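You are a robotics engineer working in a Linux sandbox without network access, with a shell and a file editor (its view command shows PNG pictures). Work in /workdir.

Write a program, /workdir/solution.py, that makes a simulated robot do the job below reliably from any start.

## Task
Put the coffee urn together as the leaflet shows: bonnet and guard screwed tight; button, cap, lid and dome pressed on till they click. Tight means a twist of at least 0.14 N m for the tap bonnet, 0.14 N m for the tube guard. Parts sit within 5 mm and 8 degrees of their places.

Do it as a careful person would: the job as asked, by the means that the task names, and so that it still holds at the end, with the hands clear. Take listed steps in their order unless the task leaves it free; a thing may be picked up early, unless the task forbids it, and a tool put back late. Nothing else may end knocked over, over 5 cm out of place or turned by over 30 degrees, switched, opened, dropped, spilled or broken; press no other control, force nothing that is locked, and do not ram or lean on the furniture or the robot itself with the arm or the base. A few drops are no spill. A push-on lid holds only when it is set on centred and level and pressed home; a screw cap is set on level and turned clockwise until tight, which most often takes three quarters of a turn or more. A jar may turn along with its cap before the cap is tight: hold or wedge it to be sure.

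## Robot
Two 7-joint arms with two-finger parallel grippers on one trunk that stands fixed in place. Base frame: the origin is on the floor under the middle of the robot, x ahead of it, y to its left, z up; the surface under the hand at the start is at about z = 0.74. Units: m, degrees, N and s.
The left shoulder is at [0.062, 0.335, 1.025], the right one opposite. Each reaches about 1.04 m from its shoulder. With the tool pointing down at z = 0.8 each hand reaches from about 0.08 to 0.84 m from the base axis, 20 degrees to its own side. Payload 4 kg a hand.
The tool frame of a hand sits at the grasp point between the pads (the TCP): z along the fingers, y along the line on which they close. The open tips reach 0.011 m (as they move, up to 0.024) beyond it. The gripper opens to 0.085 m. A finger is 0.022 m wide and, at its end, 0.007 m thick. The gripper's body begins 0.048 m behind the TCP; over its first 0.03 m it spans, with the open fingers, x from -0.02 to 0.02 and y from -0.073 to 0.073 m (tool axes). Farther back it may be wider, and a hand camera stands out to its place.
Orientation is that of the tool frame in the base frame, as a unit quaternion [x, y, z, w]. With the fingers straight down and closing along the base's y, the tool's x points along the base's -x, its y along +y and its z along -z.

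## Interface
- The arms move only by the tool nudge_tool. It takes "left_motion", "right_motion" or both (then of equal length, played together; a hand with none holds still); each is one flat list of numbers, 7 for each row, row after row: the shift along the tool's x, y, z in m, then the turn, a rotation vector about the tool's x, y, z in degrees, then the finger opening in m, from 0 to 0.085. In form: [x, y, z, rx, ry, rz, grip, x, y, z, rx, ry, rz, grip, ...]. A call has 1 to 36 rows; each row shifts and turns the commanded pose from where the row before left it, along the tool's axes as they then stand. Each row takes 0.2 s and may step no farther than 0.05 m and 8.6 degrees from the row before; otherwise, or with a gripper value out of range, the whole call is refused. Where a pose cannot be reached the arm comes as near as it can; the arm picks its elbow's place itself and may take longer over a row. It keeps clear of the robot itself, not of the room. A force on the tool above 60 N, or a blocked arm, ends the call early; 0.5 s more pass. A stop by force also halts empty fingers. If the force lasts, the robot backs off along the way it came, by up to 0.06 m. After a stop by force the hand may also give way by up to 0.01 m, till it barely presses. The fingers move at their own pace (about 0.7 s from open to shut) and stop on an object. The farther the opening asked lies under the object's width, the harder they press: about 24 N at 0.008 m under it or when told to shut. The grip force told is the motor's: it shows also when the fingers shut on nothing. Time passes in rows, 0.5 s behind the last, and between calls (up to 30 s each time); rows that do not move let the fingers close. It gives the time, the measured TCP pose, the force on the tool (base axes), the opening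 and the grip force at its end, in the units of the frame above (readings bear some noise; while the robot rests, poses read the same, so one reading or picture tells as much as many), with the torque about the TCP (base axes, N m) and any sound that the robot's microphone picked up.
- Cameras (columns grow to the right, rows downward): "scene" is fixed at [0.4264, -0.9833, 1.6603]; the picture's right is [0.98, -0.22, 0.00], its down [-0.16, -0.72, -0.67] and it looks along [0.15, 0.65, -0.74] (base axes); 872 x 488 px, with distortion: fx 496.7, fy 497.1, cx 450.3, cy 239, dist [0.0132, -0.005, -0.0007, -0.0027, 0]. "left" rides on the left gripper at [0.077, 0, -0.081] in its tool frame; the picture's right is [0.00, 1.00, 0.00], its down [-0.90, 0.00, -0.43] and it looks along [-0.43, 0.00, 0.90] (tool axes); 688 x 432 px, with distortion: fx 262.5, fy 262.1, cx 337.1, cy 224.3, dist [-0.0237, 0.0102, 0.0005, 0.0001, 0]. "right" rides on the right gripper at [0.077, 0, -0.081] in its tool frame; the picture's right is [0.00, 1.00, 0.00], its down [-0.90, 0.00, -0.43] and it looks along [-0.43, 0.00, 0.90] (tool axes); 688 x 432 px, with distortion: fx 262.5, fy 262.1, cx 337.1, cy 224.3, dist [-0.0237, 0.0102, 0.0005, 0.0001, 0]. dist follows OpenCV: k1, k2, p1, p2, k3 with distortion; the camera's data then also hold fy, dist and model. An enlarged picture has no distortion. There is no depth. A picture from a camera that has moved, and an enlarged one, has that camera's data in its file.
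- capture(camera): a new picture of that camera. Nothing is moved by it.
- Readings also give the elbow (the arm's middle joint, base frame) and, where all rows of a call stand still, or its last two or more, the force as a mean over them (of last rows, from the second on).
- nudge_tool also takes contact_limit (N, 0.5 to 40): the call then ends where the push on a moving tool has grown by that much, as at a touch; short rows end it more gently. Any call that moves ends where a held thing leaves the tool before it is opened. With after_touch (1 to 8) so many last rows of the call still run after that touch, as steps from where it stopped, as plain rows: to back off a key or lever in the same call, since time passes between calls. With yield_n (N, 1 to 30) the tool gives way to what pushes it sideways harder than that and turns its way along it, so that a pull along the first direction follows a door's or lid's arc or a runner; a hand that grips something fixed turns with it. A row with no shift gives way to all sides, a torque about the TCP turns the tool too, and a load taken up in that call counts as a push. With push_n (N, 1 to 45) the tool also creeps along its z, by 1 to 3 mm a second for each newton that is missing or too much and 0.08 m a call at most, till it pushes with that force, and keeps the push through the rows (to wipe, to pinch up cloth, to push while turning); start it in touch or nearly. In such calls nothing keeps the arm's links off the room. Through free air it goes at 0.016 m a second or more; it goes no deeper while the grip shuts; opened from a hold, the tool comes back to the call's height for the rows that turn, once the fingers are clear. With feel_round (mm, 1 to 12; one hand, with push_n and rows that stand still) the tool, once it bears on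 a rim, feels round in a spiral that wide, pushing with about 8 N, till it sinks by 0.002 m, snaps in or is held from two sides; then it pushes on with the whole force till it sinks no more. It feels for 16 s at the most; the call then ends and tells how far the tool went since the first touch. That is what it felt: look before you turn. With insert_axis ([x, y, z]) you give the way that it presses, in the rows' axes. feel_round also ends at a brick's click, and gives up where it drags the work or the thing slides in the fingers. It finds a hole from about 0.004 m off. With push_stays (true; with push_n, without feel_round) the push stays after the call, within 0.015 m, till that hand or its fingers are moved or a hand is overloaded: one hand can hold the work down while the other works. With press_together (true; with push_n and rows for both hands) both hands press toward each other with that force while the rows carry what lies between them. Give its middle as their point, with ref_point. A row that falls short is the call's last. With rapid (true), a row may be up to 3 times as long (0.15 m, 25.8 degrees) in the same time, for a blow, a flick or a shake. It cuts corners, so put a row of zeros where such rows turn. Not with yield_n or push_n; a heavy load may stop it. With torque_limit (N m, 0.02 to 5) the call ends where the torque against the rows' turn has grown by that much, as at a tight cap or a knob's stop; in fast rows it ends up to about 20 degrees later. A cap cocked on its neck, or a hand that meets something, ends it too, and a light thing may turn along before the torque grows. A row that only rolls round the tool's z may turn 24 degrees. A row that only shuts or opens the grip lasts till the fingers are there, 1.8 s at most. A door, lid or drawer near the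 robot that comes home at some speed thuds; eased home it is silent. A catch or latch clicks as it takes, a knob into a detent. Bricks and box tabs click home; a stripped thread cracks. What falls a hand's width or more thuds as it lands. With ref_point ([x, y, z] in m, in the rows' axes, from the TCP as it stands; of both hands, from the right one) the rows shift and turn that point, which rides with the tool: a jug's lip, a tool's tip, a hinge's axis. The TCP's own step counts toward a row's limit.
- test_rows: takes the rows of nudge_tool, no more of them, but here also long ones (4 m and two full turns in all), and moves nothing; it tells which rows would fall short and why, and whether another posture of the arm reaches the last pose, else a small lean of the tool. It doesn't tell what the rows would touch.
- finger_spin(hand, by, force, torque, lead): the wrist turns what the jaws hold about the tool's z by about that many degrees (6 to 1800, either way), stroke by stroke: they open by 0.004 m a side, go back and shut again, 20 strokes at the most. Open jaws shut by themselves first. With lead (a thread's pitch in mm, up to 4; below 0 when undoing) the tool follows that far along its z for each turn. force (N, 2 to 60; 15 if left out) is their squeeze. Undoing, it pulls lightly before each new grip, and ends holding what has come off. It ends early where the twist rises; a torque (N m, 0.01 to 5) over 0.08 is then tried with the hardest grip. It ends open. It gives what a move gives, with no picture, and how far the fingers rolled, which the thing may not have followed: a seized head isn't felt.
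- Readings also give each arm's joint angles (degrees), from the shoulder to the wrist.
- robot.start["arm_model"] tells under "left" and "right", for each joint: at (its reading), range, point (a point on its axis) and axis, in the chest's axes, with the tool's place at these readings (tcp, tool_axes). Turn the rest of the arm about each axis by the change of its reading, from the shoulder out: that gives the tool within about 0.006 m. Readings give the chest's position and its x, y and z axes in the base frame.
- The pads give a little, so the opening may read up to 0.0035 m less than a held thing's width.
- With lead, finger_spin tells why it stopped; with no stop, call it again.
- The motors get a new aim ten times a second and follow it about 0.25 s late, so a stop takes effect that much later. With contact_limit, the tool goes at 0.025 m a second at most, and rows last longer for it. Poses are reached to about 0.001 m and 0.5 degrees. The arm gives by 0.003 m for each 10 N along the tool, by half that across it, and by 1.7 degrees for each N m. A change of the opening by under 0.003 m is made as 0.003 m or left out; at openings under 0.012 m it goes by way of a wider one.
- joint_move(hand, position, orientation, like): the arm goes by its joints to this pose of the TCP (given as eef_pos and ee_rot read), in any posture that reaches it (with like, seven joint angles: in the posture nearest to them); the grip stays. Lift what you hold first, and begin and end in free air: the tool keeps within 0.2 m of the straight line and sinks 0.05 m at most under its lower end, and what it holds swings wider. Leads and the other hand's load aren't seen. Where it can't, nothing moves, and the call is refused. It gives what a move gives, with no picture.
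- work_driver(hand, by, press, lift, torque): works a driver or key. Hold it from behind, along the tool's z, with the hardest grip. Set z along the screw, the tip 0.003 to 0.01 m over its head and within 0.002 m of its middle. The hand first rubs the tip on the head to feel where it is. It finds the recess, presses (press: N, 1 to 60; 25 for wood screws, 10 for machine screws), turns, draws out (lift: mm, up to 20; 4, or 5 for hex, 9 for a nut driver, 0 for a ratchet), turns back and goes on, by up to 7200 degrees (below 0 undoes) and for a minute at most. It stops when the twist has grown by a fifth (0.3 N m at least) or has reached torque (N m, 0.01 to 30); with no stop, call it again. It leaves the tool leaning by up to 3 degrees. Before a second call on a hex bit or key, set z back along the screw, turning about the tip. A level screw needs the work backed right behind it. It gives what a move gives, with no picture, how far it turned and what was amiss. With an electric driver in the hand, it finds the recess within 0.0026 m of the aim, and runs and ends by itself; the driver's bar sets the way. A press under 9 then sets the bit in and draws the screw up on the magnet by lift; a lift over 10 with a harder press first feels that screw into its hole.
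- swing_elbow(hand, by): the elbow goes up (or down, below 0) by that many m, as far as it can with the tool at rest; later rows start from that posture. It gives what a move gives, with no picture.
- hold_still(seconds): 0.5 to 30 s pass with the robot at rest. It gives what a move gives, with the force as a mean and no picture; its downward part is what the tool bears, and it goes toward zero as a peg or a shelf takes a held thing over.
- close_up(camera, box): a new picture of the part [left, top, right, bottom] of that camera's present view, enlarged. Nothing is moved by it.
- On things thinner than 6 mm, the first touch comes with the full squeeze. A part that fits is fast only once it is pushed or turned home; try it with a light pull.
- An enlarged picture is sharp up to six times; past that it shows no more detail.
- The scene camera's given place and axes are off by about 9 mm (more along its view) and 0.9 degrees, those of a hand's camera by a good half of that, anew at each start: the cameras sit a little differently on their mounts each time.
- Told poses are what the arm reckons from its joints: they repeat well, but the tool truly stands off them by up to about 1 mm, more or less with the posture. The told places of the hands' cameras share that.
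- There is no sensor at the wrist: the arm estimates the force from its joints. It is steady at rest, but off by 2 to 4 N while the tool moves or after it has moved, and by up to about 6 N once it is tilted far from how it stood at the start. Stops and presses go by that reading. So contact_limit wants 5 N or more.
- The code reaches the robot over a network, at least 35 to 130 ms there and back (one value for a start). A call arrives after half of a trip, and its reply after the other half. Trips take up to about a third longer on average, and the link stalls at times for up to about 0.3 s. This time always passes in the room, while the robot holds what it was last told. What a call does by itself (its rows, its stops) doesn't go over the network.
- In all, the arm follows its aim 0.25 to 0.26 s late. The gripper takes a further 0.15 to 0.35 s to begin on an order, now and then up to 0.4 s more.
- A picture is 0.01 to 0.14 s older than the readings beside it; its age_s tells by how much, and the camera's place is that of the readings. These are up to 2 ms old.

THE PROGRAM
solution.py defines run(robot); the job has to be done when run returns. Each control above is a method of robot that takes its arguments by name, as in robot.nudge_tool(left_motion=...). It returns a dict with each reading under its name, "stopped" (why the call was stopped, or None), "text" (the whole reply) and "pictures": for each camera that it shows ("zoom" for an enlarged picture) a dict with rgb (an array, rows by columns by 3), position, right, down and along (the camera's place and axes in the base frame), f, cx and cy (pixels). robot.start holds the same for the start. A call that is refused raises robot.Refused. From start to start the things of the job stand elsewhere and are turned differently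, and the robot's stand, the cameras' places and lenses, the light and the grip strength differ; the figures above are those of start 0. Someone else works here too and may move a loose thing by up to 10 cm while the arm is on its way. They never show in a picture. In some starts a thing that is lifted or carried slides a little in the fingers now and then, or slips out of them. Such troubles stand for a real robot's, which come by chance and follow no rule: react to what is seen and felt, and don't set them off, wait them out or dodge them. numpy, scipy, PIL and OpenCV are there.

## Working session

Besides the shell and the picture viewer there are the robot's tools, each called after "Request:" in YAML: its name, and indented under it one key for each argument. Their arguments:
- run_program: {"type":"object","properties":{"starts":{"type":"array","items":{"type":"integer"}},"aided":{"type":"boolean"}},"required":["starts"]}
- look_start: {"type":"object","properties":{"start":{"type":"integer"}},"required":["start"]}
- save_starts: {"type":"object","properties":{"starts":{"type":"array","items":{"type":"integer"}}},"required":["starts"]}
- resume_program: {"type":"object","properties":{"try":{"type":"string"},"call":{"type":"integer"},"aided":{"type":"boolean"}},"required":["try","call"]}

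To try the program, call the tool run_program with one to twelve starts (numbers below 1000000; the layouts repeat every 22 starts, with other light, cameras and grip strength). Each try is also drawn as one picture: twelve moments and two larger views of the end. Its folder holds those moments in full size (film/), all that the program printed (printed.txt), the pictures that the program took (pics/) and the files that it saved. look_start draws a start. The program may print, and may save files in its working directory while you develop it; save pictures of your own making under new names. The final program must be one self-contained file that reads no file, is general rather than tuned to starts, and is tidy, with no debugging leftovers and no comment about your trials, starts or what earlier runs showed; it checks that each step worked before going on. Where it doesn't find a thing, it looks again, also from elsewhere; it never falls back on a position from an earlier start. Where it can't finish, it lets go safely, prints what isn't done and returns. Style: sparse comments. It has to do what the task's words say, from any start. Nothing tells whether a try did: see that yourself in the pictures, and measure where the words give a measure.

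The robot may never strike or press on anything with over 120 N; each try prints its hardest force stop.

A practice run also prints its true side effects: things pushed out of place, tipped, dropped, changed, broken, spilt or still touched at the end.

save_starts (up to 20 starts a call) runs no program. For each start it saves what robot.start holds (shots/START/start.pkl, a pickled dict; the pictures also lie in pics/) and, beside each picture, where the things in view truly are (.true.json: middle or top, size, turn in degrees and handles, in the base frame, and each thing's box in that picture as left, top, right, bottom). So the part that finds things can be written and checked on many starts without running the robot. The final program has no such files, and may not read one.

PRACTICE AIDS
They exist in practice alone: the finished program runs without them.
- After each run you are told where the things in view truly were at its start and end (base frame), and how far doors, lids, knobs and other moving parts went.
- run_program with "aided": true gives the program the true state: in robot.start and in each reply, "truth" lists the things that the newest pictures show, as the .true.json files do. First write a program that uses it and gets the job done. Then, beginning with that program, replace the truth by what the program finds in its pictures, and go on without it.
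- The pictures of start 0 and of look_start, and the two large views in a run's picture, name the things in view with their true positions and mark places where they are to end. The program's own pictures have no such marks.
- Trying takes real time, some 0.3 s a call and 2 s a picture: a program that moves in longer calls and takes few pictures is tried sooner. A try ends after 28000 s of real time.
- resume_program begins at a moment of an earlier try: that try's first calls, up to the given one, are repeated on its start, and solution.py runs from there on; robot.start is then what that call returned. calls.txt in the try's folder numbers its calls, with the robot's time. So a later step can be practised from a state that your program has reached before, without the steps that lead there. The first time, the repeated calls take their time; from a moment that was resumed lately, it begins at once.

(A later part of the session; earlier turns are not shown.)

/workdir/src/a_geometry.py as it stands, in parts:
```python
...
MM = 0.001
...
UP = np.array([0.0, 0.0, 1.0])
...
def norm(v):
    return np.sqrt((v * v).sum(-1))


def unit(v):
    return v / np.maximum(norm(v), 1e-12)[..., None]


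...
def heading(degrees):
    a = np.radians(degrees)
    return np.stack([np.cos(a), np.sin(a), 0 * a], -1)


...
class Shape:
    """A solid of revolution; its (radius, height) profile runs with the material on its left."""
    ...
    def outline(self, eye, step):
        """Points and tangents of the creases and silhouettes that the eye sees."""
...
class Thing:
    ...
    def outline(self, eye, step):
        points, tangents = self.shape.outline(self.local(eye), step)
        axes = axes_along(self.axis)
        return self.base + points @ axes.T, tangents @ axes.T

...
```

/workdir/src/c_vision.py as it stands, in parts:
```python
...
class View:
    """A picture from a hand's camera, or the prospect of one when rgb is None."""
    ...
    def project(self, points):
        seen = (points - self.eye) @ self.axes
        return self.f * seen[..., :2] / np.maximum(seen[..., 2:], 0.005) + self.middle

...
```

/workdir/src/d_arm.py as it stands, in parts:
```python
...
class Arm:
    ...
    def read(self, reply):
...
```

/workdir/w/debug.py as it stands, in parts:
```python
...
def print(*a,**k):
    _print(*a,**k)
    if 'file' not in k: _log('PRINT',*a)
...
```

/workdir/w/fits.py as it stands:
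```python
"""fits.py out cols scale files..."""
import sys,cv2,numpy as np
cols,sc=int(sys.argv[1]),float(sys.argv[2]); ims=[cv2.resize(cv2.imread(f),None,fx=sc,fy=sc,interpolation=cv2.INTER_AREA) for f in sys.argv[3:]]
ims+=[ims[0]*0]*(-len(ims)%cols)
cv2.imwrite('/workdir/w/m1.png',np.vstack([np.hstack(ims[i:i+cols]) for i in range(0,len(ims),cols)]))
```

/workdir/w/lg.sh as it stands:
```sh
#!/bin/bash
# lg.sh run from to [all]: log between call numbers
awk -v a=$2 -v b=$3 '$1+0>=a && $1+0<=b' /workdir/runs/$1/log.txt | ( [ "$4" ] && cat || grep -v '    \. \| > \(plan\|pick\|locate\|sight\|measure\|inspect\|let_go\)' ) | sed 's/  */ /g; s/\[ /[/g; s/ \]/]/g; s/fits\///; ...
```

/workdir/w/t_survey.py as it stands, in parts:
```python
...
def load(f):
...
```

View /workdir/start0/pics/000_scene.png

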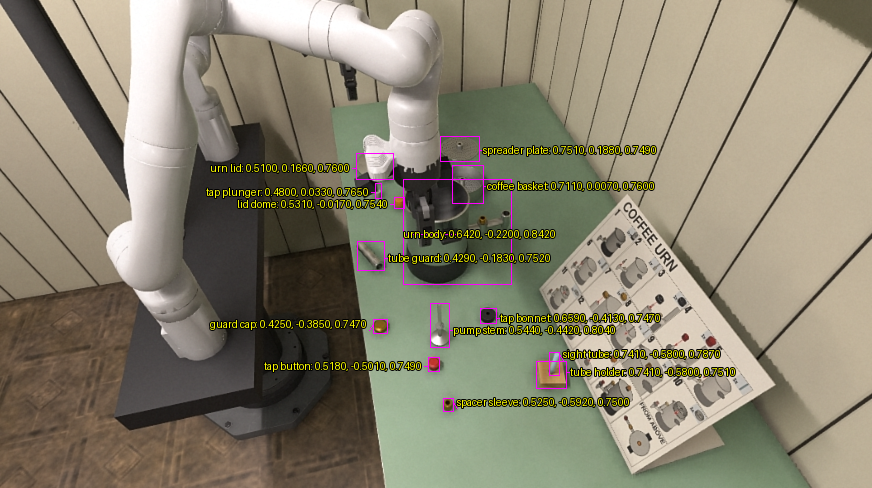

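```bash
cd /workdir && ls w/ | head -80; python3 - <<'E'
import pickle,cv2,numpy as np
d=pickle.load(open('runs/015_start4/fits/047_stem_sight.pkl','rb'))
im=cv2.imdecode(d['png'],1)
im=cv2.cvtColor(im,4)
im=cv2.resize(im,None,fx=2,fy=2,interpolation=cv2.INTER_CUBIC)
g=(im/255.)**0.6*255
cv2.imwrite('w/v1.png',g.astype(np.uint8)); print(im.shape, d['f'])
E
```

```text
base.py
build.py
cal.py
col.py
debug.py
dev.py
fake.py
fits.py
lay.py
leaf.png
leaf.py
lg.sh
m1.png
m2.png
m3.png
m4.npy
meas.py
meas2.py
mont.py
o1.txt
o2.txt
ortho.py
pk.py
plan_view.py
sc0.png
sc12.png
sc16.png
sc4.png
sc8.png
shapes.py
sv.py
t17.py
t_route.py
t_survey.py
vis.py
(866, 1376, 3) 671.0
```

View /workdir/w/v1.png

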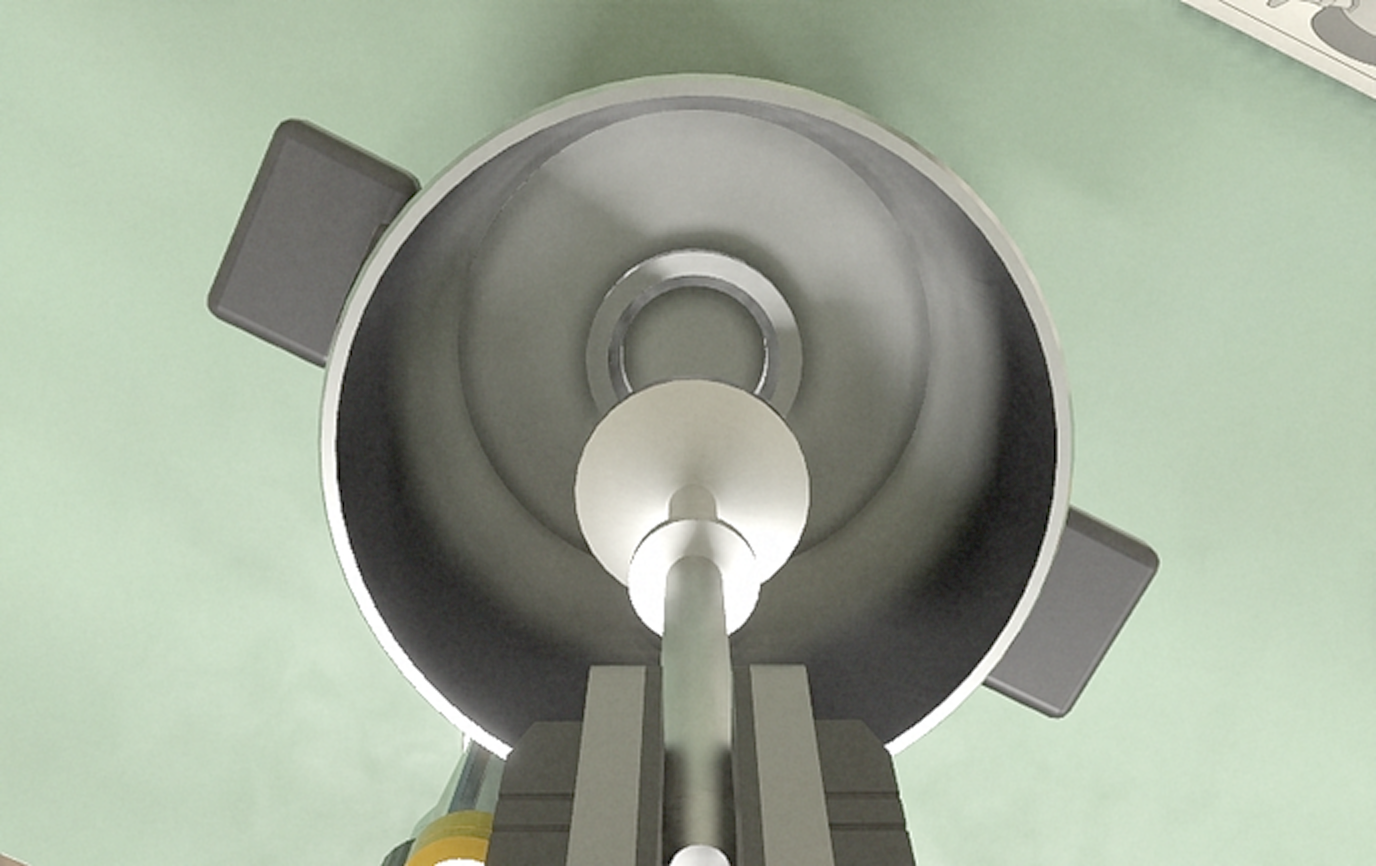

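```bash
cd /workdir && cat > w/pkl.py <<'E'
"""load a fit pickle as a View, with the current sources"""
import glob,pickle,types,sys
exec(''.join(open(f).read() for f in sorted(glob.glob('/workdir/src/*.py'))))
np.set_printoptions(precision=1,suppress=True,linewidth=200)
def load(fn):
    d=pickle.load(open(fn,'rb')); rgb=cv2.imdecode(d['png'],1)
    arm=types.SimpleNamespace(mount=d['mount'],calibrated=True,position=d['p'],axes=d['R'],width=d['w'])
    lens=dict(position=d['told'][0],axes=d['told'][1],f=d['f'],cx=d['middle'][0]+.5,cy=d['middle'][1]+.5,size=rgb.shape[1::-1])
    v=View(arm,lens,d['p'],d['R'],d['w'],rgb)
    th=lambda k:[Thing(Shape(p/MM,c),b,a) for p,c,b,a in d[k]]
    return v,th('things'),th('others'),th('out'),d
def draw(v,things,others=(),z=1,col=(255,0,255),im=None,gamma=1):
    if im is None:
        im=cv2.resize(cv2.cvtColor(v.rgb,4),None,fx=z,fy=z,interpolation=cv2.INTER_CUBIC); im=np.uint8((im/255.)**gamma*255)
    for q in v.project(v.outline(things,others,5)[0]): cv2.circle(im,tuple(np.int32(np.clip((q+.5)*z-.5,-999,9999)*16)),12*max(1,z//2+0),col,-1,16,4)
    return im
E
python3 - <<'E'
exec(open('/workdir/w/pkl.py').read())
v,th,ot,out,d=load('runs/015_start4/fits/047_stem_sight.pkl')
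foot=out[0].base
print(v.eye-foot)
# score circles (r,z)
res=[]
ang=np.arange(0,360,3.)
for z in np.arange(40,100,0.5):
  for r in list(np.arange(15,36,0.25))+[67,67.5,68,68.5]:
    p=foot+heading(ang)*r*MM+UP*z*MM
    s=v.project(p); t=unit(v.project(p+heading(ang+90)*1e-4)-s); n=t[:,::-1]*[1,-1]
    keep=(s[:,1]<185)|(r>60)&(s[:,1]<270)
    if keep.sum()<20: continue
    x,y=(cv2.remap(a,np.float32(s[keep])[None],None,cv2.INTER_LINEAR)[0] for a in v.slopes)
    g=norm(x*n[keep,:1]+y*n[keep,1:])
    res.append((np.mean(g/(g+2)),r,z))
res=np.array(res)
for lo,hi in((15,22),(22,26),(26,36),(60,70)):
    m=res[(res[:,1]>=lo)&(res[:,1]<hi)]; print(np.round(m[np.argsort(-m[:,0])[:5]],2).tolist())
E
```

```text
[0.1 0.  0.4]
[[0.69, 20.25, 72.0], [0.69, 20.25, 71.5], [0.69, 20.25, 72.5], [0.69, 20.25, 71.0], [0.69, 20.0, 71.5]]
[[0.7, 23.75, 79.0], [0.7, 23.75, 78.5], [0.7, 23.75, 78.0], [0.7, 23.75, 79.5], [0.69, 23.75, 80.0]]
[[0.78, 30.25, 75.0], [0.78, 30.25, 75.5], [0.78, 30.0, 75.0], [0.78, 30.25, 76.0], [0.78, 30.0, 75.5]]
[[0.52, 67.5, 69.5], [0.52, 67.5, 69.0], [0.52, 67.0, 72.0], [0.52, 67.5, 70.0], [0.52, 67.0, 71.5]]
```

View /workdir/w/leaf.png

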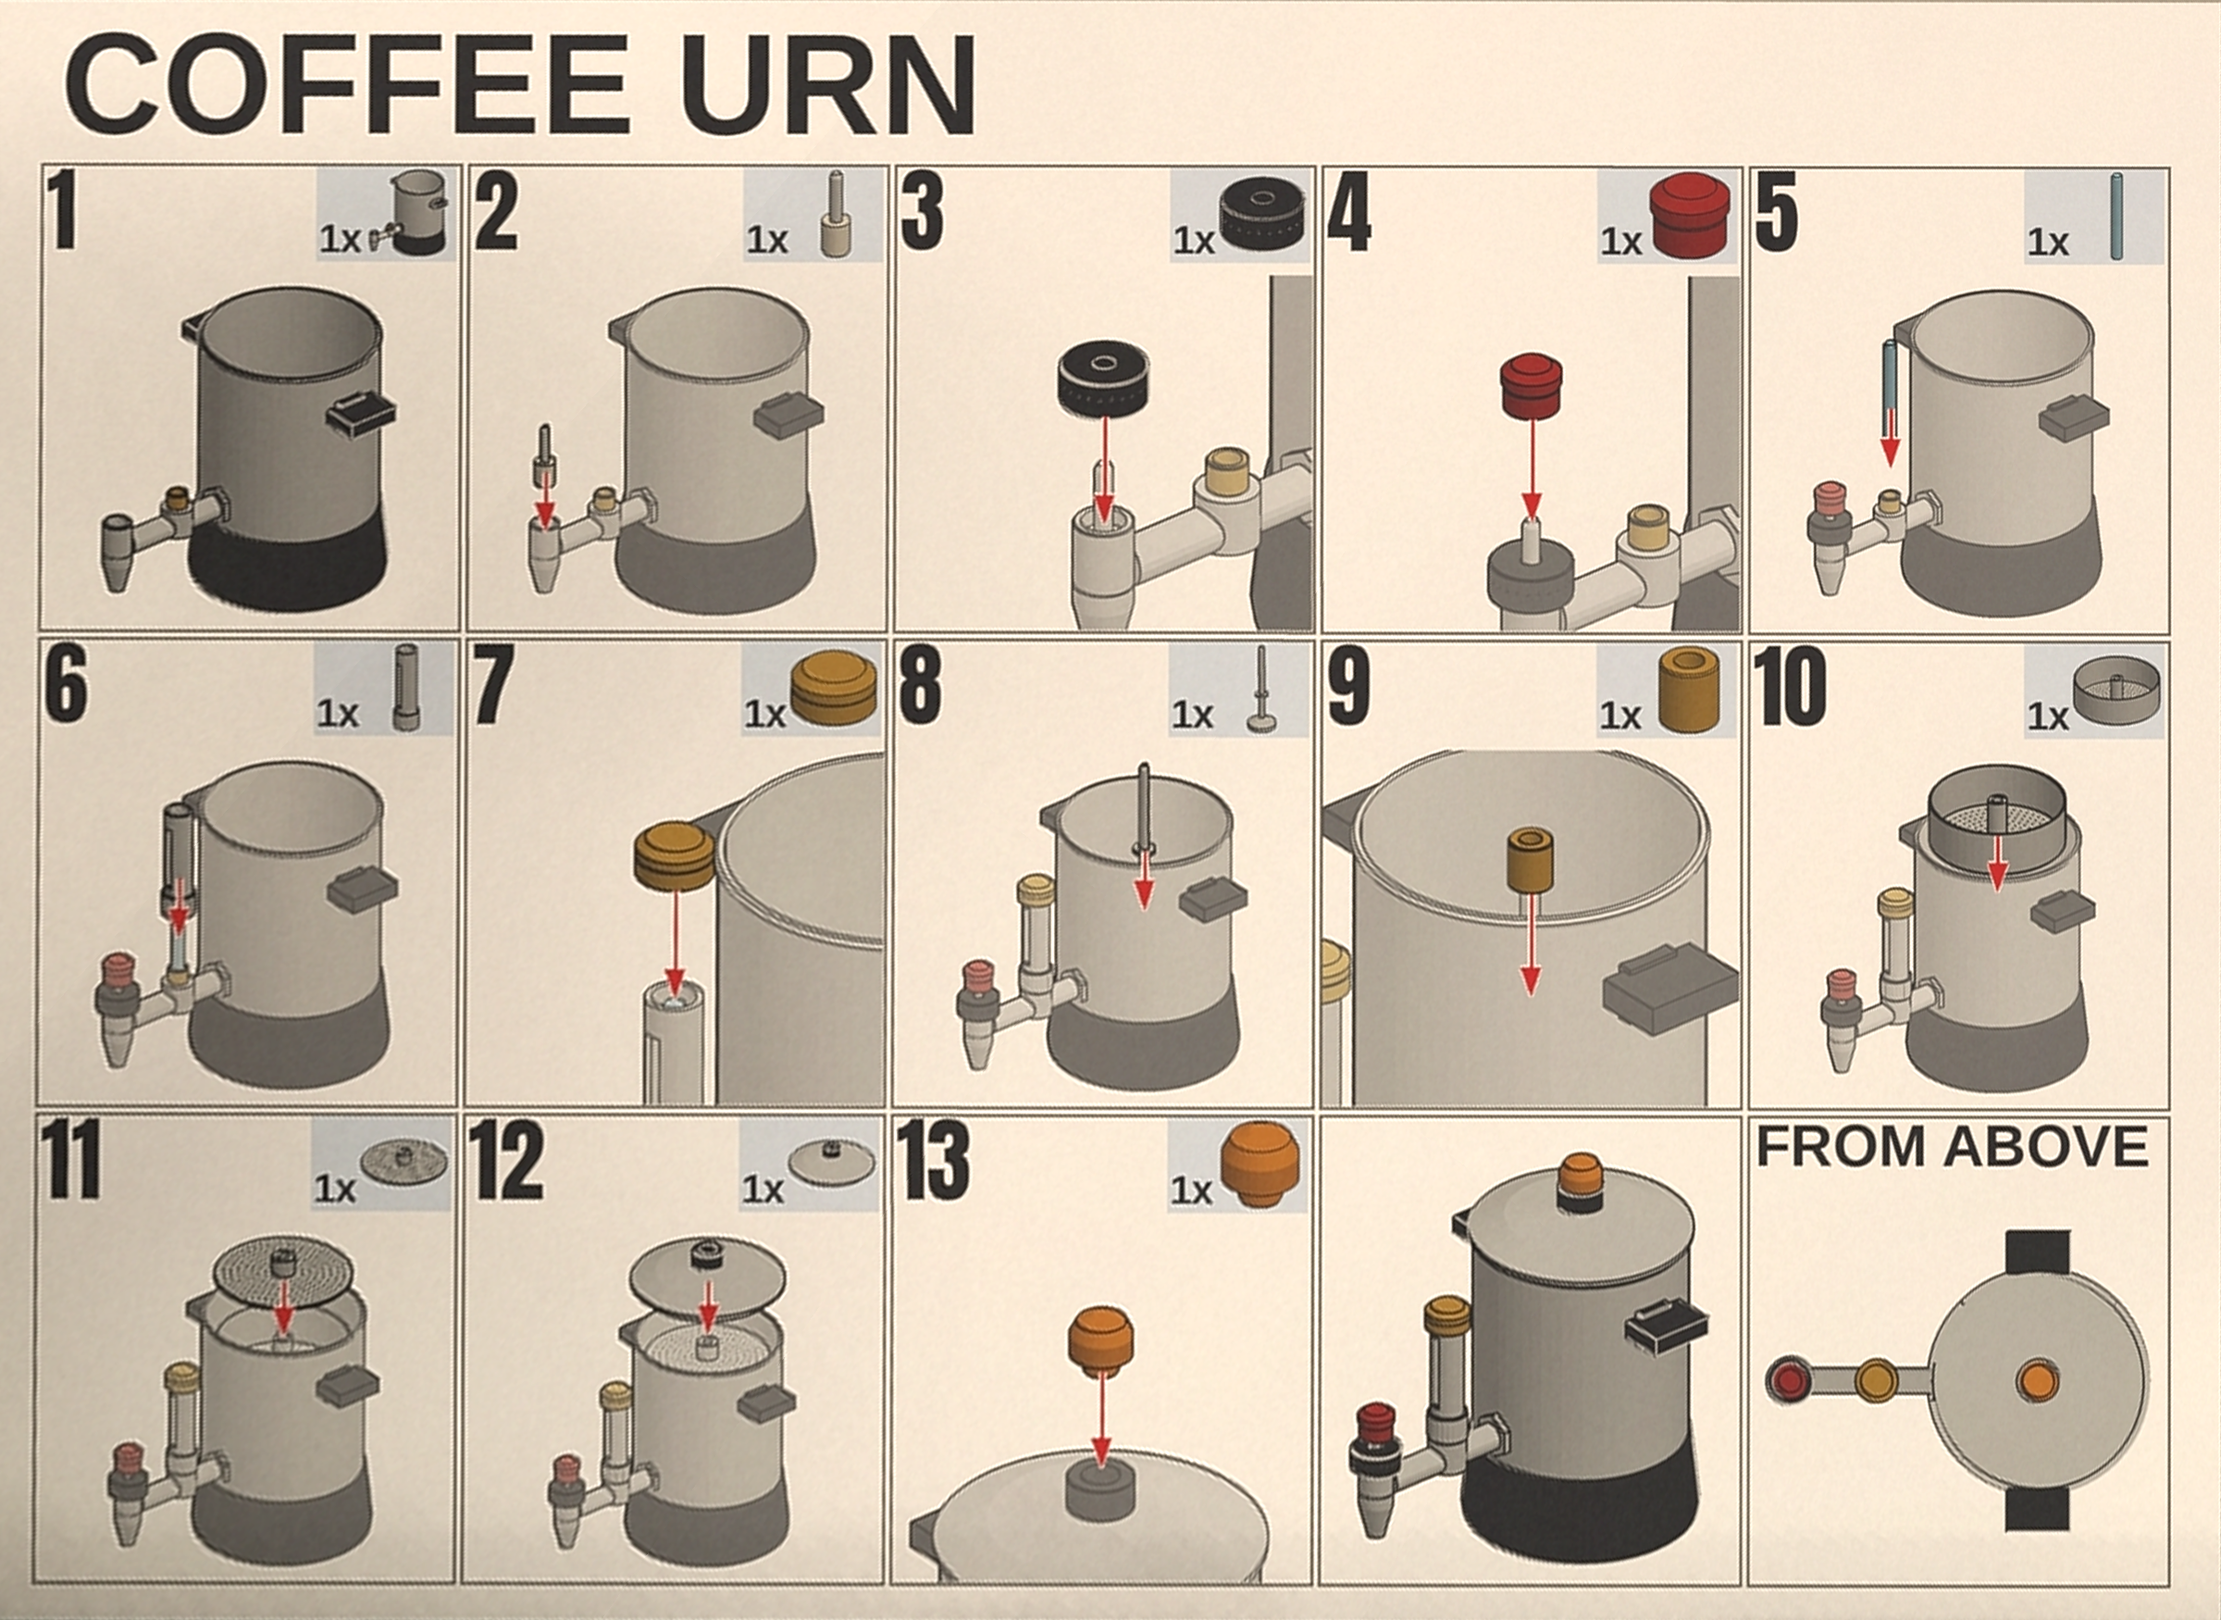

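```bash
cd /workdir && grep -n "install guard" runs/015_start0/log.txt runs/015_start9/log.txt runs/015_start4/log.txt | head; n=$(grep -m1 "> install guard" runs/015_start0/log.txt | cut -d' ' -f1); W=200 w/lg.sh 015_start0 $n $((n+25)) all | head -50; n=$(grep -m1 "> install guard" runs/015_start9/log.txt | cut -d' ' -f1); W=200 w/lg.sh 015_start9 $n $((n+50)) all | head -80
```

```text
runs/015_start0/log.txt:258:187 t326 > install guard
runs/015_start9/log.txt:211:156 t278 > install guard
runs/015_start4/log.txt:225:165 t302 > install guard
187 t326 fit 019_tube_inspect q0.68 shift [0.9 -0.3 0.2] turn 0.0
187 t326 < inspect err [-2. -0.3 0.5] tilt 0.0/0
187 t326 < install STATE 187
187 t326 > install guard
187 t326 > pick guard
187 t326 > plan guard
187 t326 < plan right [120. -30.] [470. 35. 0.] [-47.8 60.] cpu1.1
188 t330 . r 9 [613.8 -50.1 241.5] [68.2 -1.6] F [-0.9 0.3 -0.3] Tz-0.05 w34.0 
189 t333 . r 9 [404.4 -143.1 71.5] [119.9 -30.1] F [0.3 -0.1 -0.3] Tz-0.22 w34.0 
189 t333 > locate right guard
190 t333 fit 020_guard_locate q0.21 shift [-1.1 -2.7 0.] turn 0.2
190 t333 fit 021_guard_locate q0.19 shift [0.4 -0.6 0.] turn 0.6
190 t333 PRINT Trying again: the guard is not where it was.
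190 t333 > search guard
191 t339 . r 26 [347. -93.4 243.3] [-47.6 25.] F [0.9 0.4 -0.9] Tz-0.38 w34.0 
193 t342 . r 11 [378.4 -203.9 266.1] [22.4 10.1] F [-1.2 1.1 -0.5] Tz0.04 w34.0 
195 t345 . r 11 [433.7 -304.3 243.1] [92.5 25.1] F [-1.4 0. -1.] Tz0.04 w34.0 
196 t345 < search err [-0.7 -2.3 0.3] tilt 91.6/92 cpu4.9
196 t345 > pick guard
196 t345 > plan guard
196 t345 < plan right [120. -30.] [470. 35. 0.] [-47.8 60.] cpu1.1
197 t354 . r 9 [405.7 -143.7 71.7] [120. -30.2] F [1. 0.5 -0.7] Tz-0.29 w33.6 
197 t354 > locate right guard
198 t354 fit 022_guard_locate q0.24 shift [-1.8 -1.5 0.] turn 0.3
198 t354 fit 023_guard_locate q0.21 shift [0.2 0.2 0.] turn 0.8
198 t354 PRINT Trying again: the guard is not where it was.
198 t354 > search guard
199 t360 . r 26 [347.9 -95.2 243.1] [-48. 25.1] F [-0.2 0.3 -1.8] Tz-0.23 w33.6 
200 t362 . r swing b0.1 [348.2 -95.2 242.7] [-47.9 25.] F [-0.9 0.4 -1.4] Tz-0.31 w34.0 right hand out of reach, approached as far as the arm can: row 1
202 t365 . r 11 [379.3 -205.4 265.7] [22.2 10.3] F [-0.2 1.1 -2.] Tz-0.09 w34.0 
204 t369 . r 11 [434.3 -306.1 243.2] [92.4 25.] F [-1.8 1.2 -2.] Tz0.09 w34.0 
205 t369 < search err [-3.1 -0.9 0.3] tilt 91.6/92 cpu5.1
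205 t369 > pick guard
205 t369 > plan guard
205 t369 < plan right [120. -30.] [470. 35. 0.] [-47.8 60.] cpu1.2
206 t377 . r 9 [403.9 -143.4 71.] [119.7 -30.3] F [0.5 1. -0.1] Tz-0.24 w33.6 
207 t379 . r swing b0.1 [403.6 -143.3 71.2] [119.7 -30.] F [-0.7 0.9 -0.6] Tz-0.26 w34.0 right hand out of reach, approached as far as the arm can: row 1
207 t379 > locate right guard
208 t379 fit 024_guard_locate q0.23 shift [0.7 -2.2 0.] turn 1.0
208 t379 fit 025_guard_locate q0.18 shift [0.1 0.9 0.] turn 1.0
208 t379 PRINT Trying again: the guard is not where it was.
208 t379 > search guard
209 t385 . r 26 [344.9 -94.5 242.5] [-47.7 25.1] F [-0.1 -0.4 -1.1] Tz-0.12 w34.0 
211 t388 . r 11 [377.3 -204.2 266.] [22.6 9.9] F [-0.5 0.5 -0.9] Tz-0.08 w34.0 
156 t278 fit 017_tube_inspect q0.65 shift [0.2 0. -0.6] turn 0.0
156 t278 < inspect err [-1.9 0.4 0.5] tilt 0.0/0
156 t278 < install STATE 156 cpu1.0
156 t278 > install guard
156 t278 > pick guard
156 t278 > plan guard
156 t278 < plan right [-60. -30.] [480. -565. 0.] [-133.8 60.] cpu1.0
157 t281 . r 7 [544.8 -307.4 219.2] [-19.2 -27.3] F [-0.8 -0.5 -1.4] Tz-0.28 w33.5 
158 t283 TRUTH moved tube guard [492. -477. 12.] -56.0 92 -> [544. -446. 12.] -145.0 92
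158 t283 . r 7 [514.4 -518.6 69.5] [-59.9 -30.3] F [-0.9 -0.3 -1.] Tz-0.23 w33.5 
159 t285 . r swing b0.1 [514.9 -518.2 69.9] [-59.9 -30.1] F [-1.4 -0.3 -0.9] Tz-0.32 w33.5 right hand out of reach, approached as far as the arm can: row 1
159 t285 > locate right guard
160 t285 fit 018_guard_locate q0.00 shift [0. 0. 0.] turn 0.0
160 t285 fit 019_guard_locate q0.00 shift [0. 0. 0.] turn 0.0
160 t285 PRINT Trying again: the guard is not where it was.
160 t285 > search guard
161 t288 . r 9 [487.7 -357.6 242.8] [-88.3 24.6] F [1.1 -0.1 -1.2] Tz-0.28 w33.5 
163 t291 . r 11 [440.7 -461.7 264.5] [-18.1 10.] F [0.9 -1.7 -0.5] Tz-0.07 w33.5 
165 t294 . r 11 [415.7 -572.6 241.5] [51.9 25.1] F [-0.2 -0.9 0.1] Tz-0.23 w33.5 
166 t294 < search err [-1. 3. 0.3] tilt 91.6/92 cpu2.1
166 t294 > pick guard
166 t294 > plan guard
166 t294 < plan right [120. -40.] [480. -565. 0.] [-118.8 50.] cpu1.0
167 t300 . r 14 [519.1 -400.1 69.5] [119.8 -39.7] F [1.8 -1.2 -0.1] Tz-0.25 w33.5 
168 t302 . r swing b0.1 [519.6 -400.1 69.8] [119.9 -39.8] F [1.6 -0.4 -0.4] Tz-0.19 w33.5 right hand out of reach, approached as far as the arm can: row 1
168 t302 > locate right guard
169 t302 fit 020_guard_locate q0.17 shift [-0.7 -0.2 0.] turn 2.5
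169 t302 fit 021_guard_locate q0.26 shift [-1.5 -6.1 0.] turn 1.6
169 t302 PRINT Trying again: the guard is not where it was.
169 t302 > search guard
170 t304 . r 7 [544.2 -430.9 132.1] [81. -21.8] F [0.9 -0.3 -0.9] Tz-0.33 w33.5 
171 t310 . r 25 [529. -324.3 243.6] [-82.9 24.8] F [1.9 -0.7 0.5] Tz-0.28 w33.5 
173 t312 . r 8 [442.2 -377.4 243.2] [-32.8 24.9] F [2. -0.8 0.1] Tz-0.19 w33.5 
175 t316 . r 13 [477.2 -544.8 242.3] [57.3 25.2] F [1.6 -0.4 -0.2] Tz-0.04 w33.5 
176 t316 < search err [-0.4 1.4 0.3] tilt 91.6/92 cpu1.4
176 t316 > pick guard
176 t316 > plan guard
176 t316 < plan right [120. -40.] [480. -565. 0.] [-118.8 50.] cpu1.0
177 t322 . r 13 [519.1 -401.2 68.9] [119.6 -39.8] F [2.4 -0.4 -0.1] Tz-0.38 w33.5 
178 t325 . r swing b0.1 [519.8 -401.4 69.5] [119.6 -39.8] F [2.6 -0.2 -0.2] Tz-0.52 w33.5 right hand out of reach, approached as far as the arm can: row 1
178 t325 > locate right guard
179 t325 fit 022_guard_locate q0.19 shift [0.5 -1.3 0.] turn 2.4
179 t325 fit 023_guard_locate q0.27 shift [-2.3 -4.7 0.] turn 1.3
179 t325 PRINT Trying again: the guard is not where it was.
179 t325 > search guard
180 t329 . r 16 [533.6 -433.4 139.3] [18.8 5.] F [0.7 -0.3 0.4] Tz-0.16 w33.5 
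181 t333 . r 15 [529.4 -324.9 243.1] [-83.3 25.] F [1.5 -1.1 -0.3] Tz-0.24 w33.5 
183 t335 . r 8 [443.1 -378.9 242.6] [-33.1 25.2] F [3.7 -1.3 0.3] Tz-0.29 w33.5 
185 t339 . r 13 [478.3 -546.3 242.5] [56.8 25.4] F [0.5 -0.2 -0.2] Tz-0.15 w33.5 
186 t339 < search err [0.3 2.7 0.3] tilt 91.6/92 cpu1.4
186 t339 > pick guard
186 t339 > plan guard
186 t339 < plan right [120. -40.] [480. -565. 0.] [-118.8 50.] cpu1.0
187 t345 . r 13 [520.1 -400.4 69.7] [119.6 -39.6] F [2. -0.4 -0.3] Tz-0.37 w33.5 
188 t347 . r swing b0.1 [520.6 -400.4 69.8] [119.6 -39.7] F [2.2 -0.9 -1.1] Tz-0.29 w33.5 right hand out of reach, approached as far as the arm can: row 1
188 t347 > locate right guard
189 t347 fit 024_guard_locate q0.19 shift [-0.3 -2.4 0.] turn 2.4
189 t347 fit 025_guard_locate q0.26 shift [-3.3 -5.9 0.] turn 0.9
189 t347 PRINT Trying again: the guard is not where it was.
189 t347 > search guard
190 t349 . r 5 [490.2 -376.7 148.] [90.6 -33.9] F [1.6 -2.2 -0.9] Tz-0.28 w33.5 
191 t355 . r 27 [529.9 -323.8 243.4] [-82.8 24.6] F [1.1 -0.6 0.1] Tz-0.25 w33.5 
192 t357 . r swing b0.1 [529.6 -324.2 243.6] [-82.8 24.7] F [2.1 -0.6 0.1] Tz-0.31 w33.5 right hand out of reach, approached as far as the arm can: row 1
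194 t359 . r 8 [442.9 -378.3 243.3] [-32.9 24.9] F [2.7 -0.5 0.1] Tz-0.21 w33.5 
196 t364 . r 13 [478.9 -545. 242.5] [57. 25.4] F [0.9 -0.6 0.1] Tz-0.19 w33.5 
197 t364 < search err [0.9 1.1 0.3] tilt 91.6/92 cpu1.5
197 t364 > pick guard
197 t364 > plan guard
197 t364 < plan right [120. -40.] [480. -565. 0.] [-118.8 50.] cpu1.1
198 t369 . r 13 [521.1 -401.5 69.8] [119.7 -39.7] F [1.6 -0.4 -0.1] Tz-0.32 w33.5 
199 t371 . r swing b0.1 [521.2 -401.4 69.6] [119.5 -39.8] F [1.9 -0.5 -0.2] Tz-0.28 w33.5 right hand out of reach, approached as far as the arm can: row 1
199 t371 > locate right guard
200 t371 fit 026_guard_locate q0.16 shift [-2.8 1.7 0.] turn 2.2
200 t371 fit 027_guard_locate q0.27 shift [-3.4 -3.7 0.] turn 2.0
200 t371 PRINT Trying again: the guard is not where it was.
200 t371 > search guard
201 t374 . r 7 [561.9 -441.1 131.3] [79.1 -28.6] F [1.9 0.3 0.4] Tz-0.36 w33.5 
202 t379 . r 25 [530.9 -324.9 244.1] [-83.3 24.6] F [2.1 -1.5 -0.2] Tz-0.28 w33.5 
204 t381 . r 8 [444. -379.3 243.1] [-33.2 24.8] F [2.9 -1.6 1.5] Tz-0.25 w33.5 
206 t386 . r 13 [479.1 -546.4 242.8] [57. 25.2] F [1.3 -0.6 -0.4] Tz-0.12 w33.5 
```

```bash
cd /workdir && grep -n -B4 "held up" runs/015_start0/log.txt | cut -c1-330 | head -40; tail -5 runs/015_start0/log.txt | cut -c1-200; python3 w/fits.py 2 1 runs/015_start0/fits/020_guard_locate.jpg runs/015_start9/fits/020_guard_locate.jpg runs/015_start9/fits/021_guard_locate.jpg runs/015_start4/fits/036_guard_locate.jpg
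```

```text
302-215 t394 > pick guard
303-215 t394 > plan guard
304-215 t394 < plan right [120. -30.] [470.  35.   0.] [-47.8  60. ] cpu1.1
305-216 t403     . r  9  [ 408.2 -163.9   94.1] [116.1 -22.4] F [-0.3  0.4  0.1] Tz-0.13 w34.0   right hand out of reach, approached as far as the arm can: row 8 (row 8: joint 1 at its end (1 is at the shoulder); short by 0.006 m and 1.0 degrees)
306:216 t403 PRINT Trying again: the right hand was held up on its way.
307-216 t403 > pick guard
308-216 t403 > plan guard
309-216 t403 < plan right [120. -30.] [470.  35.   0.] [-47.8  60. ] cpu1.1
310-217 t404     . r  2  [ 408. -164.   94.] [116.2 -22.5] F [0.  0.4 0.5] Tz-0.11 w33.6   right hand out of reach, approached as far as the arm can: row 1 (row 1: joint 1 at its end (1 is at the shoulder); short by 0.016 m and 4.0 degrees)
311:217 t404 PRINT Trying again: the right hand was held up on its way.
312-217 t404 > pick guard
313-217 t404 > plan guard
314-217 t404 < plan right [120. -30.] [470.  35.   0.] [-47.8  60. ] cpu1.1
315-218 t406     . r  2  [ 409.  -164.7   93.3] [116.1 -22.8] F [0.3 0.6 0. ] Tz-0.02 w33.6   right hand out of reach, approached as far as the arm can: row 1 (row 1: joint 1 at its end (1 is at the shoulder); short by 0.016 m and 4.0 degrees)
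316:218 t406 PRINT Trying again: the right hand was held up on its way.
317-218 t406 > pick guard
318-218 t406 > plan guard
319-218 t406 < plan right [120. -30.] [470.  35.   0.] [-47.8  60. ] cpu1.1
320-219 t408     . r  2  [ 409.9 -164.6   92.2] [116.1 -22.8] F [-0.1  0.9  0. ] Tz0.05 w34.0   right hand out of reach, approached as far as the arm can: row 1 (row 1: joint 1 at its end (1 is at the shoulder); short by 0.016 m and 4.0 degrees)
321:219 t408 PRINT Trying again: the right hand was held up on its way.
322-219 t408 > pick guard
323-219 t408 > plan guard
324-219 t408 < plan right [120. -30.] [470.  35.   0.] [-47.8  60. ] cpu1.1
325-220 t410     . r  2  [ 411.1 -164.8   92.5] [115.6 -22.7] F [-0.1  0.5  0. ] Tz-0.14 w34.0   right hand out of reach, approached as far as the arm can: row 1 (row 1: joint 1 at its end (1 is at the shoulder); short by 0.016 m and 4.0 degrees)
326:220 t410 PRINT Trying again: the right hand was held up on its way.
327-220 t410 > pick guard
328-220 t410 > plan guard
329-220 t410 < plan right [120. -30.] [470.  35.   0.] [-47.8  60. ] cpu1.1
330-221 t412     . r  2  [ 410.8 -165.6   92.3] [115.8 -23.3] F [-0.1  0.6 -0.6] Tz-0.19 w34.0   right hand out of reach, approached as far as the arm can: row 1 (row 1: joint 1 at its end (1 is at the shoulder); short by 0.016 m and 4.0 degrees)
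331:221 t412 PRINT Trying again: the right hand was held up on its way.
332-221 t412 > pick guard
333-221 t412 > plan guard
334-221 t412 < plan right [120. -30.] [470.  35.   0.] [-47.8  60. ] cpu1.1
335-222 t414     . r  2  [ 411.8 -165.6   91. ] [115.7 -23.2] F [-0.5  0.7  0. ] Tz-0.07 w34.0   right hand out of reach, approached as far as the arm can: row 1 (row 1: joint 1 at its end (1 is at the shoulder); short by 0.016 m and 4.0 degrees)
336:222 t414 PRINT Trying again: the right hand was held up on its way.
222 t414 PRINT Trying again: the right hand was held up on its way.
222 t414 PRINT Not done: the guard could not be fitted.
223 t415     . l  1  [430.3 330.4 379.4] [0.2 0.2] F [0.7 0.2 1.3] Tz0.09 w85.3   
224 t419     . r  17  [ 429.5 -419.3  382. ] [-0.2  0.2] F [-1.6  0.3 -1. ] Tz-0.15 w34.0   
225 t422     . r swing  b0.1 [ 429.3 -419.4  380.7] [-0.1  0.1] F [ 0.  -0.4 -0.2] Tz-0.16 w34.0   
```

View /workdir/w/m1.png

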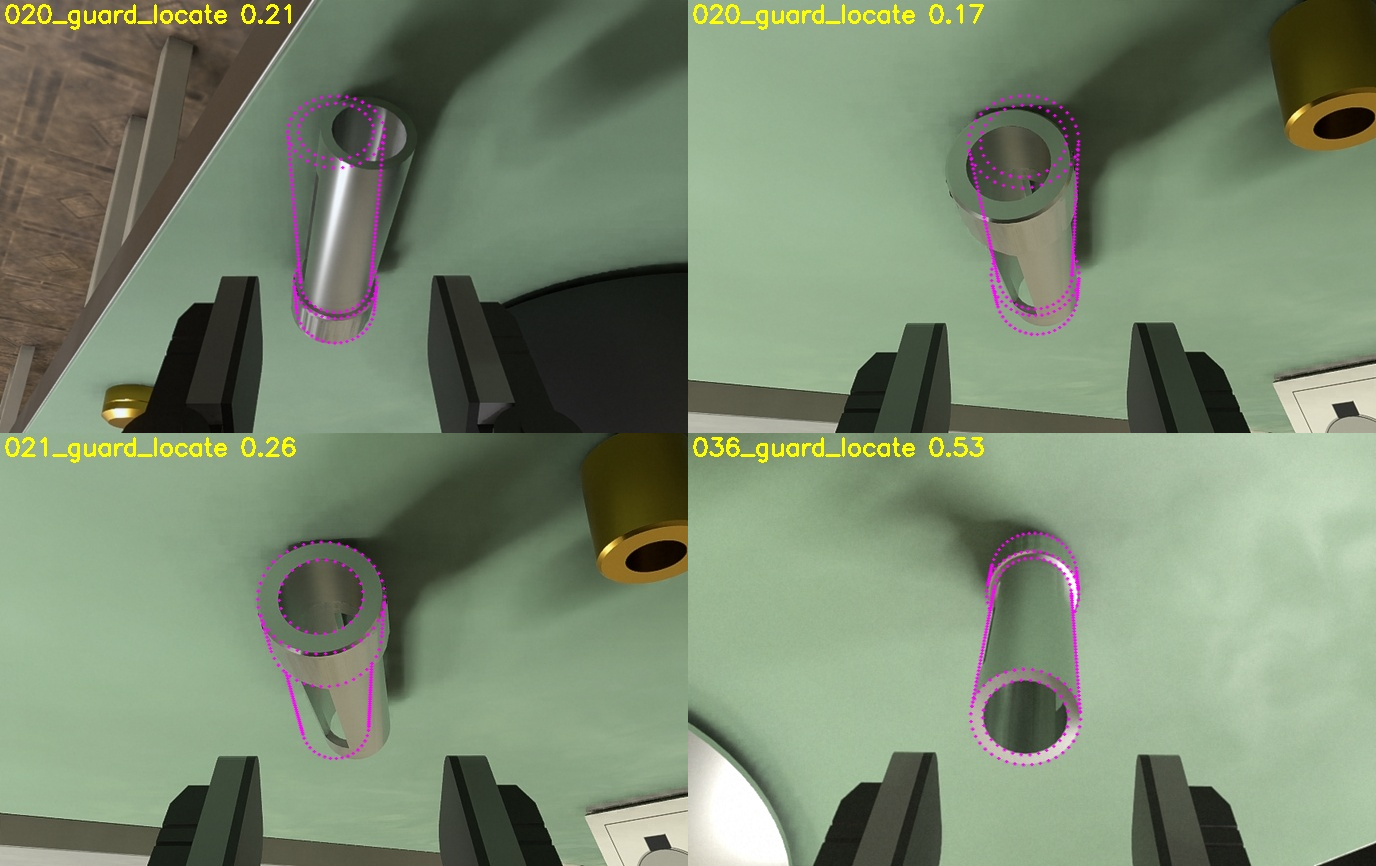

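```bash
cd /workdir && sed -n 186,222p runs/015_start0/calls.txt | cut -c1-150 | head -12; python3 - <<'E'
import pickle,numpy as np
np.set_printoptions(precision=3,suppress=True,linewidth=200)
s=pickle.load(open('shots/0/start.pkl','rb'))
for k in('left','right'):
    m=s['arm_model'][k]
    print(k, {a:b for a,b in m.items() if a!='joints'} if isinstance(m,dict) else m)
    for j in (m['joints'] if 'joints' in m else []): print('  ',j)
for n in range(20):
    s=pickle.load(open('shots/%d/start.pkl'%n,'rb'))
    print(n,s['left_joint angles'],s['right_joint angles'],s['chest position'])
E
```

```text
186 326.2 s nudge_tool
187 326.3 s close_up
188 330.2 s nudge_tool
189 332.6 s nudge_tool
190 332.7 s close_up
191 338.8 s nudge_tool
192 338.9 s close_up
193 341.9 s nudge_tool
194 342.0 s close_up
195 345.1 s nudge_tool
196 345.2 s close_up
197 353.6 s nudge_tool
left {'at': [22.04, 23.18, -16.61, 76.2, 6.62, 81.55, 141.66], 'range': [[-175.0, 175.0], [-126.0, 126.0], [-175.0, 175.0], [2.0, 145.0], [-175.0, 175.0], [-117.0, 117.0], [-175.0, 175.0]], 'point': [[0.06, 0.33, -0.1284], [0.062, 0.335, 0.0], [0.1412, 0.3098, 0.1934], [0.2141, 0.2737, 0.3875], [0.372, 0.1408, 0.3576], [0.4541, 0.0757, 0.342], [0.4541, 0.0757, 0.1745]], 'axis': [[0.0, 0.0, -1.0], [0.3753, 0.9269, 0.0], [0.3649, -0.1477, 0.9192], [0.6031, 0.7897, -0.1125], [0.7759, -0.6135, -0.1471], [0.6204, 0.7843, 0.0015], [0.0008, 0.0013, -1.0]], 'slides': [False, False, False, False, False, False, False], 'tcp': [0.4542, 0.0759, 0.0325], 'tool_axes': [[-1.0, 0.0002, -0.0008], [0.0002, 1.0, 0.0013], [0.0008, 0.0013, -1.0]]}
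right {'at': [27.46, 28.85, 59.65, 78.63, -24.65, 86.14, -149.53], 'range': [[-175.0, 175.0], [-126.0, 126.0], [-175.0, 175.0], [2.0, 145.0], [-175.0, 175.0], [-117.0, 117.0], [-175.0, 175.0]], 'point': [[0.06, -0.33, -0.1284], [0.0625, -0.3348, 0.0], [0.1555, -0.2936, 0.1843], [0.2483, -0.2417, 0.3659], [0.4303, -0.3423, 0.3494], [0.5214, -0.3958, 0.3424], [0.5217, -0.3958, 0.1749]], 'axis': [[0.0, 0.0, 1.0], [-0.4611, 0.8873, 0.0], [-0.4281, -0.2225, -0.8759], [0.4377, 0.7969, -0.4164], [-0.8596, 0.5067, 0.0663], [0.5078, 0.8615, -0.0002], [-0.0008, 0.0006, 1.0]], 'slides': [False, False, False, False, False, False, False], 'tcp': [0.5218, -0.3958, 0.0329], 'tool_axes': [[-1.0, 0.0009, -0.0008], [0.0009, 1.0, -0.0006], [0.0008, -0.0006, -1.0]]}
0 [22.0, 23.2, -16.6, 76.2, 6.6, 81.5, 141.7] [27.5, 28.8, 59.7, 78.6, -24.7, 86.1, -149.5] [0.0002, 0.0002, 1.0248]
1 [-0.8, 18.4, -37.1, 84.2, 11.1, 81.1, 143.5] [-28.0, 16.7, -64.7, 80.4, 15.0, 92.2, 144.9] [0.0, -0.0001, 1.0248]
2 [-0.9, 16.5, -34.4, 84.2, 9.3, 82.2, 146.3] [-20.3, 18.5, -58.5, 84.4, 15.8, 85.7, 142.0] [-0.0001, -0.0, 1.0249]
3 [19.4, 35.7, -21.9, 51.8, 12.6, 94.4, 143.5] [35.2, 23.8, 75.8, 84.3, -23.1, 89.4, -140.4] [-0.0001, 0.0002, 1.0249]
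4 [21.6, 23.7, -18.5, 73.5, 7.4, 83.8, 140.5] [-44.0, 32.0, -79.6, 89.5, 31.4, 85.0, 143.0] [-0.0002, 0.0001, 1.0248]
5 [-4.1, 18.2, -40.3, 85.0, 11.8, 81.3, 143.4] [-38.3, 33.4, -78.9, 85.0, 32.8, 88.1, 140.2] [-0.0, 0.0, 1.0249]
6 [27.5, 39.1, -13.2, 47.0, 8.3, 94.5, 142.9] [53.8, 13.0, 88.2, 89.7, -13.1, 89.8, -145.8] [0.0, -0.0002, 1.0248]
7 [9.2, 19.3, -28.8, 72.0, 9.1, 90.9, 143.3] [-34.2, 26.3, -63.7, 87.4, 23.7, 81.1, 149.1] [0.0, -0.0, 1.025]
8 [13.7, 24.4, -28.1, 80.5, 11.5, 77.9, 138.0] [-28.3, 17.3, -65.5, 81.6, 15.7, 90.9, 143.9] [0.0001, -0.0001, 1.0248]
9 [5.5, 15.1, -27.2, 75.2, 7.3, 91.2, 148.4] [-28.0, 31.0, -66.8, 81.6, 28.4, 85.6, 142.3] [-0.0, 0.0001, 1.0248]
10 [7.0, 16.0, -25.5, 79.7, 6.8, 85.8, 147.8] [-36.1, 25.0, -83.3, 84.8, 24.9, 91.8, 134.4] [0.0, 0.0, 1.0247]
11 [22.0, 24.1, -20.3, 63.9, 8.3, 93.2, 139.8] [117.1, -38.0, 77.5, 95.5, 37.1, 93.2, 139.6] [-0.0001, -0.0, 1.0248]
12 [13.7, 19.4, -23.3, 72.3, 7.4, 89.8, 144.0] [-43.6, 32.2, -80.6, 88.0, 31.8, 86.7, 142.7] [0.0001, 0.0, 1.0248]
13 [20.8, 22.6, -19.3, 67.3, 7.3, 91.2, 141.4] [21.0, 26.3, 61.9, 75.7, -23.0, 91.0, -142.3] [-0.0, -0.0002, 1.0248]
14 [37.2, 43.2, 3.3, 37.3, -2.3, 99.5, 144.9] [38.2, 18.6, 75.4, 87.7, -18.0, 87.5, -142.7] [0.0, 0.0001, 1.0247]
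15 [14.0, 20.9, -24.9, 73.2, 8.6, 87.8, 142.1] [-35.2, 20.1, -74.0, 88.6, 19.4, 85.8, 140.7] [0.0002, 0.0001, 1.0248]
16 [-11.2, 29.1, -47.3, 76.4, 21.1, 83.3, 145.1] [-28.6, 22.4, -71.1, 87.9, 21.4, 84.8, 136.9] [-0.0, 0.0, 1.0248]
17 [22.3, 36.0, -17.4, 46.1, 10.2, 99.1, 145.2] [114.8, -36.3, 76.1, 93.0, 35.3, 95.7, 142.0] [0.0001, 0.0, 1.025]
18 [25.4, 19.6, -25.3, 84.2, 8.4, 78.1, 128.8] [120.7, -33.0, 80.9, 85.0, 32.8, 98.9, 144.1] [-0.0002, -0.0001, 1.0246]
19 [31.4, 23.1, -22.6, 80.9, 8.9, 77.8, 125.7] [-0.2, 25.7, 37.8, 80.5, -15.8, 79.1, -142.0] [0.0001, 0.0, 1.0249]
```

```bash
cd /workdir && n=$(grep -m1 "> tighten guard" runs/015_start4/log.txt | cut -d' ' -f1); W=150 w/lg.sh 015_start4 $n $((n+200)) all | awk '/> install cap/{exit} {print}' | cut -d' ' -f1,5- | sed 's/F \[[^]]*\]//' | cut -c1-90 | tail -75
```

```text
275 q0.61 shift [0. 0.2 -0.3] turn 0.0
275 err [1.9 -0.8 -0.6] tilt 0.0/0
275 guard
276 11 [431.7 329.6 380.2] [-0.2 -0.1]  Tz-0.05 w32.3 
277 16 [520.6 -52.4 234.] [106.7 5.1]  Tz-0.11 w34.7 
277 right socket
278 q0.61 shift [-0.2 -0.4 0.] turn 0.0
278 urn err [1.7 1.] 1.1
279 1 [520.9 -52.8 223.5] [106.6 5.1]  Tz-0.03 w34.7 
280 7 c6 [520.8 -53.3 192.8] [106.6 5.1]  Tz-0.05 w34.7 
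281 1 [519.7 -53.7 193.7] [106.7 5.3]  Tz-0.10 w22.1 
282 24 t0.22 [516.8 -50.6 192.9] [-10.2 5.1]  Tz0.00 w22.1 TORQUE17
283 1 [516.9 -50.4 192.9] [-17. 5.]  Tz0.10 w22.1 
284 1 [516.9 -50.4 192.8] [-17. 5.]  Tz0.09 w31.7 
285 1 [516.9 -50.3 192.9] [-17. 5.]  Tz0.09 w22.1 
286 8 t0.22 [518.1 -49.7 192.8] [-73.2 5.]  Tz-0.08 w22.1 
287 1 [517.7 -50.7 192.8] [-73.2 4.9]  Tz-0.08 w31.7 
288 24 [517.8 -51.6 194.2] [106.6 5.1]  Tz-0.03 w31.7 
289 2 [521.3 -52.9 193.9] [106.4 5.1]  Tz-0.04 w31.7 
290 1 [519.4 -53.6 193.6] [106.4 5.1]  Tz-0.03 w22.1 
291 24 t0.22 [518.3 -50.3 192.9] [-73.4 4.7]  Tz-0.21 w22.1 
292 1 [518.3 -50.3 192.9] [-73.4 4.7]  Tz-0.21 w31.7 
293 24 [520.6 -52.7 194.1] [106.7 5.2]  Tz-0.13 w31.7 
294 1 [519.1 -53.1 194.4] [106.8 5.2]  Tz-0.15 w22.1 
295 24 t0.22 [517.7 -52. 193.9] [14.3 4.6]  Tz0.14 w22.1 TORQUE13
296 1 [517.6 -51.9 193.8] [7.5 4.7]  Tz0.01 w22.1 
297 1 [517.6 -51.9 193.8] [7.6 4.7]  Tz0.00 w31.7 
298 1 [517.6 -51.9 193.9] [7.5 4.7]  Tz0.01 w22.1 
299 11 t0.22 [518.4 -50.6 193.4] [-73.4 4.9]  Tz-0.09 w22.1 
300 1 [518.3 -50.9 193.4] [-72.9 4.9]  Tz-0.02 w31.7 
301 24 [519.2 -52.9 195.4] [107.1 5.]  Tz-0.08 w31.7 
302 2 [519.8 -52.9 193.] [107. 5.]  Tz-0.06 w31.7 
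303 2 [521. -52.4 193.5] [107. 5.]  Tz-0.03 w31.7 
304 1 [519.2 -53.1 193.7] [107. 5.]  Tz0.00 w22.1 
305 24 t0.22 [519. -51. 193.4] [-73.1 4.6]  Tz-0.18 w22.1 
306 1 [518.6 -51. 193.2] [-73.2 4.6]  Tz-0.21 w31.7 
307 24 [521.4 -52.5 194.1] [106.8 4.9]  Tz-0.16 w31.7 
308 1 [519.3 -53. 194.2] [106.8 4.9]  Tz-0.11 w22.1 
309 24 t0.22 [518.8 -51. 193.7] [-72.9 4.6]  Tz-0.29 w21.5 
310 1 [518.7 -50.9 193.6] [-73. 4.6]  Tz-0.30 w31.7 
311 24 [521.4 -52.8 194.9] [106.7 5.2]  Tz0.00 w31.7 
312 1 [519. -52.8 194.9] [106.9 5.1]  Tz0.02 w21.5 
313 24 t0.22 [518.8 -51.1 194.] [-72.7 4.9]  Tz0.09 w21.1 
314 1 [520.9 -50.9 194.2] [-73.4 4.9]  Tz-0.12 w32.3 
315 24 [521. -52.9 195.] [107. 5.3]  Tz-0.09 w32.3 
316 1 [519.3 -53.1 195.5] [107. 4.9]  Tz-0.16 w21.1 
317 24 t0.22 [519. -52.2 195.6] [101.4 5.2]  Tz-0.38 w21.1 TORQUE2
318 2 [518.6 -52.3 195.6] [95.1 5.1]  Tz0.14 w21.1 
319 1 [518.9 -52.6 195.6] [94.6 5.2]  Tz-0.12 w32.3 
320 1 [518.9 -52.5 195.5] [94.6 5.2]  Tz-0.10 w32.3 
321 3 [518.7 -52.4 223.3] [94.6 5.2]  Tz0.04 w32.3 
321 STATE 321 cpu23.8
```

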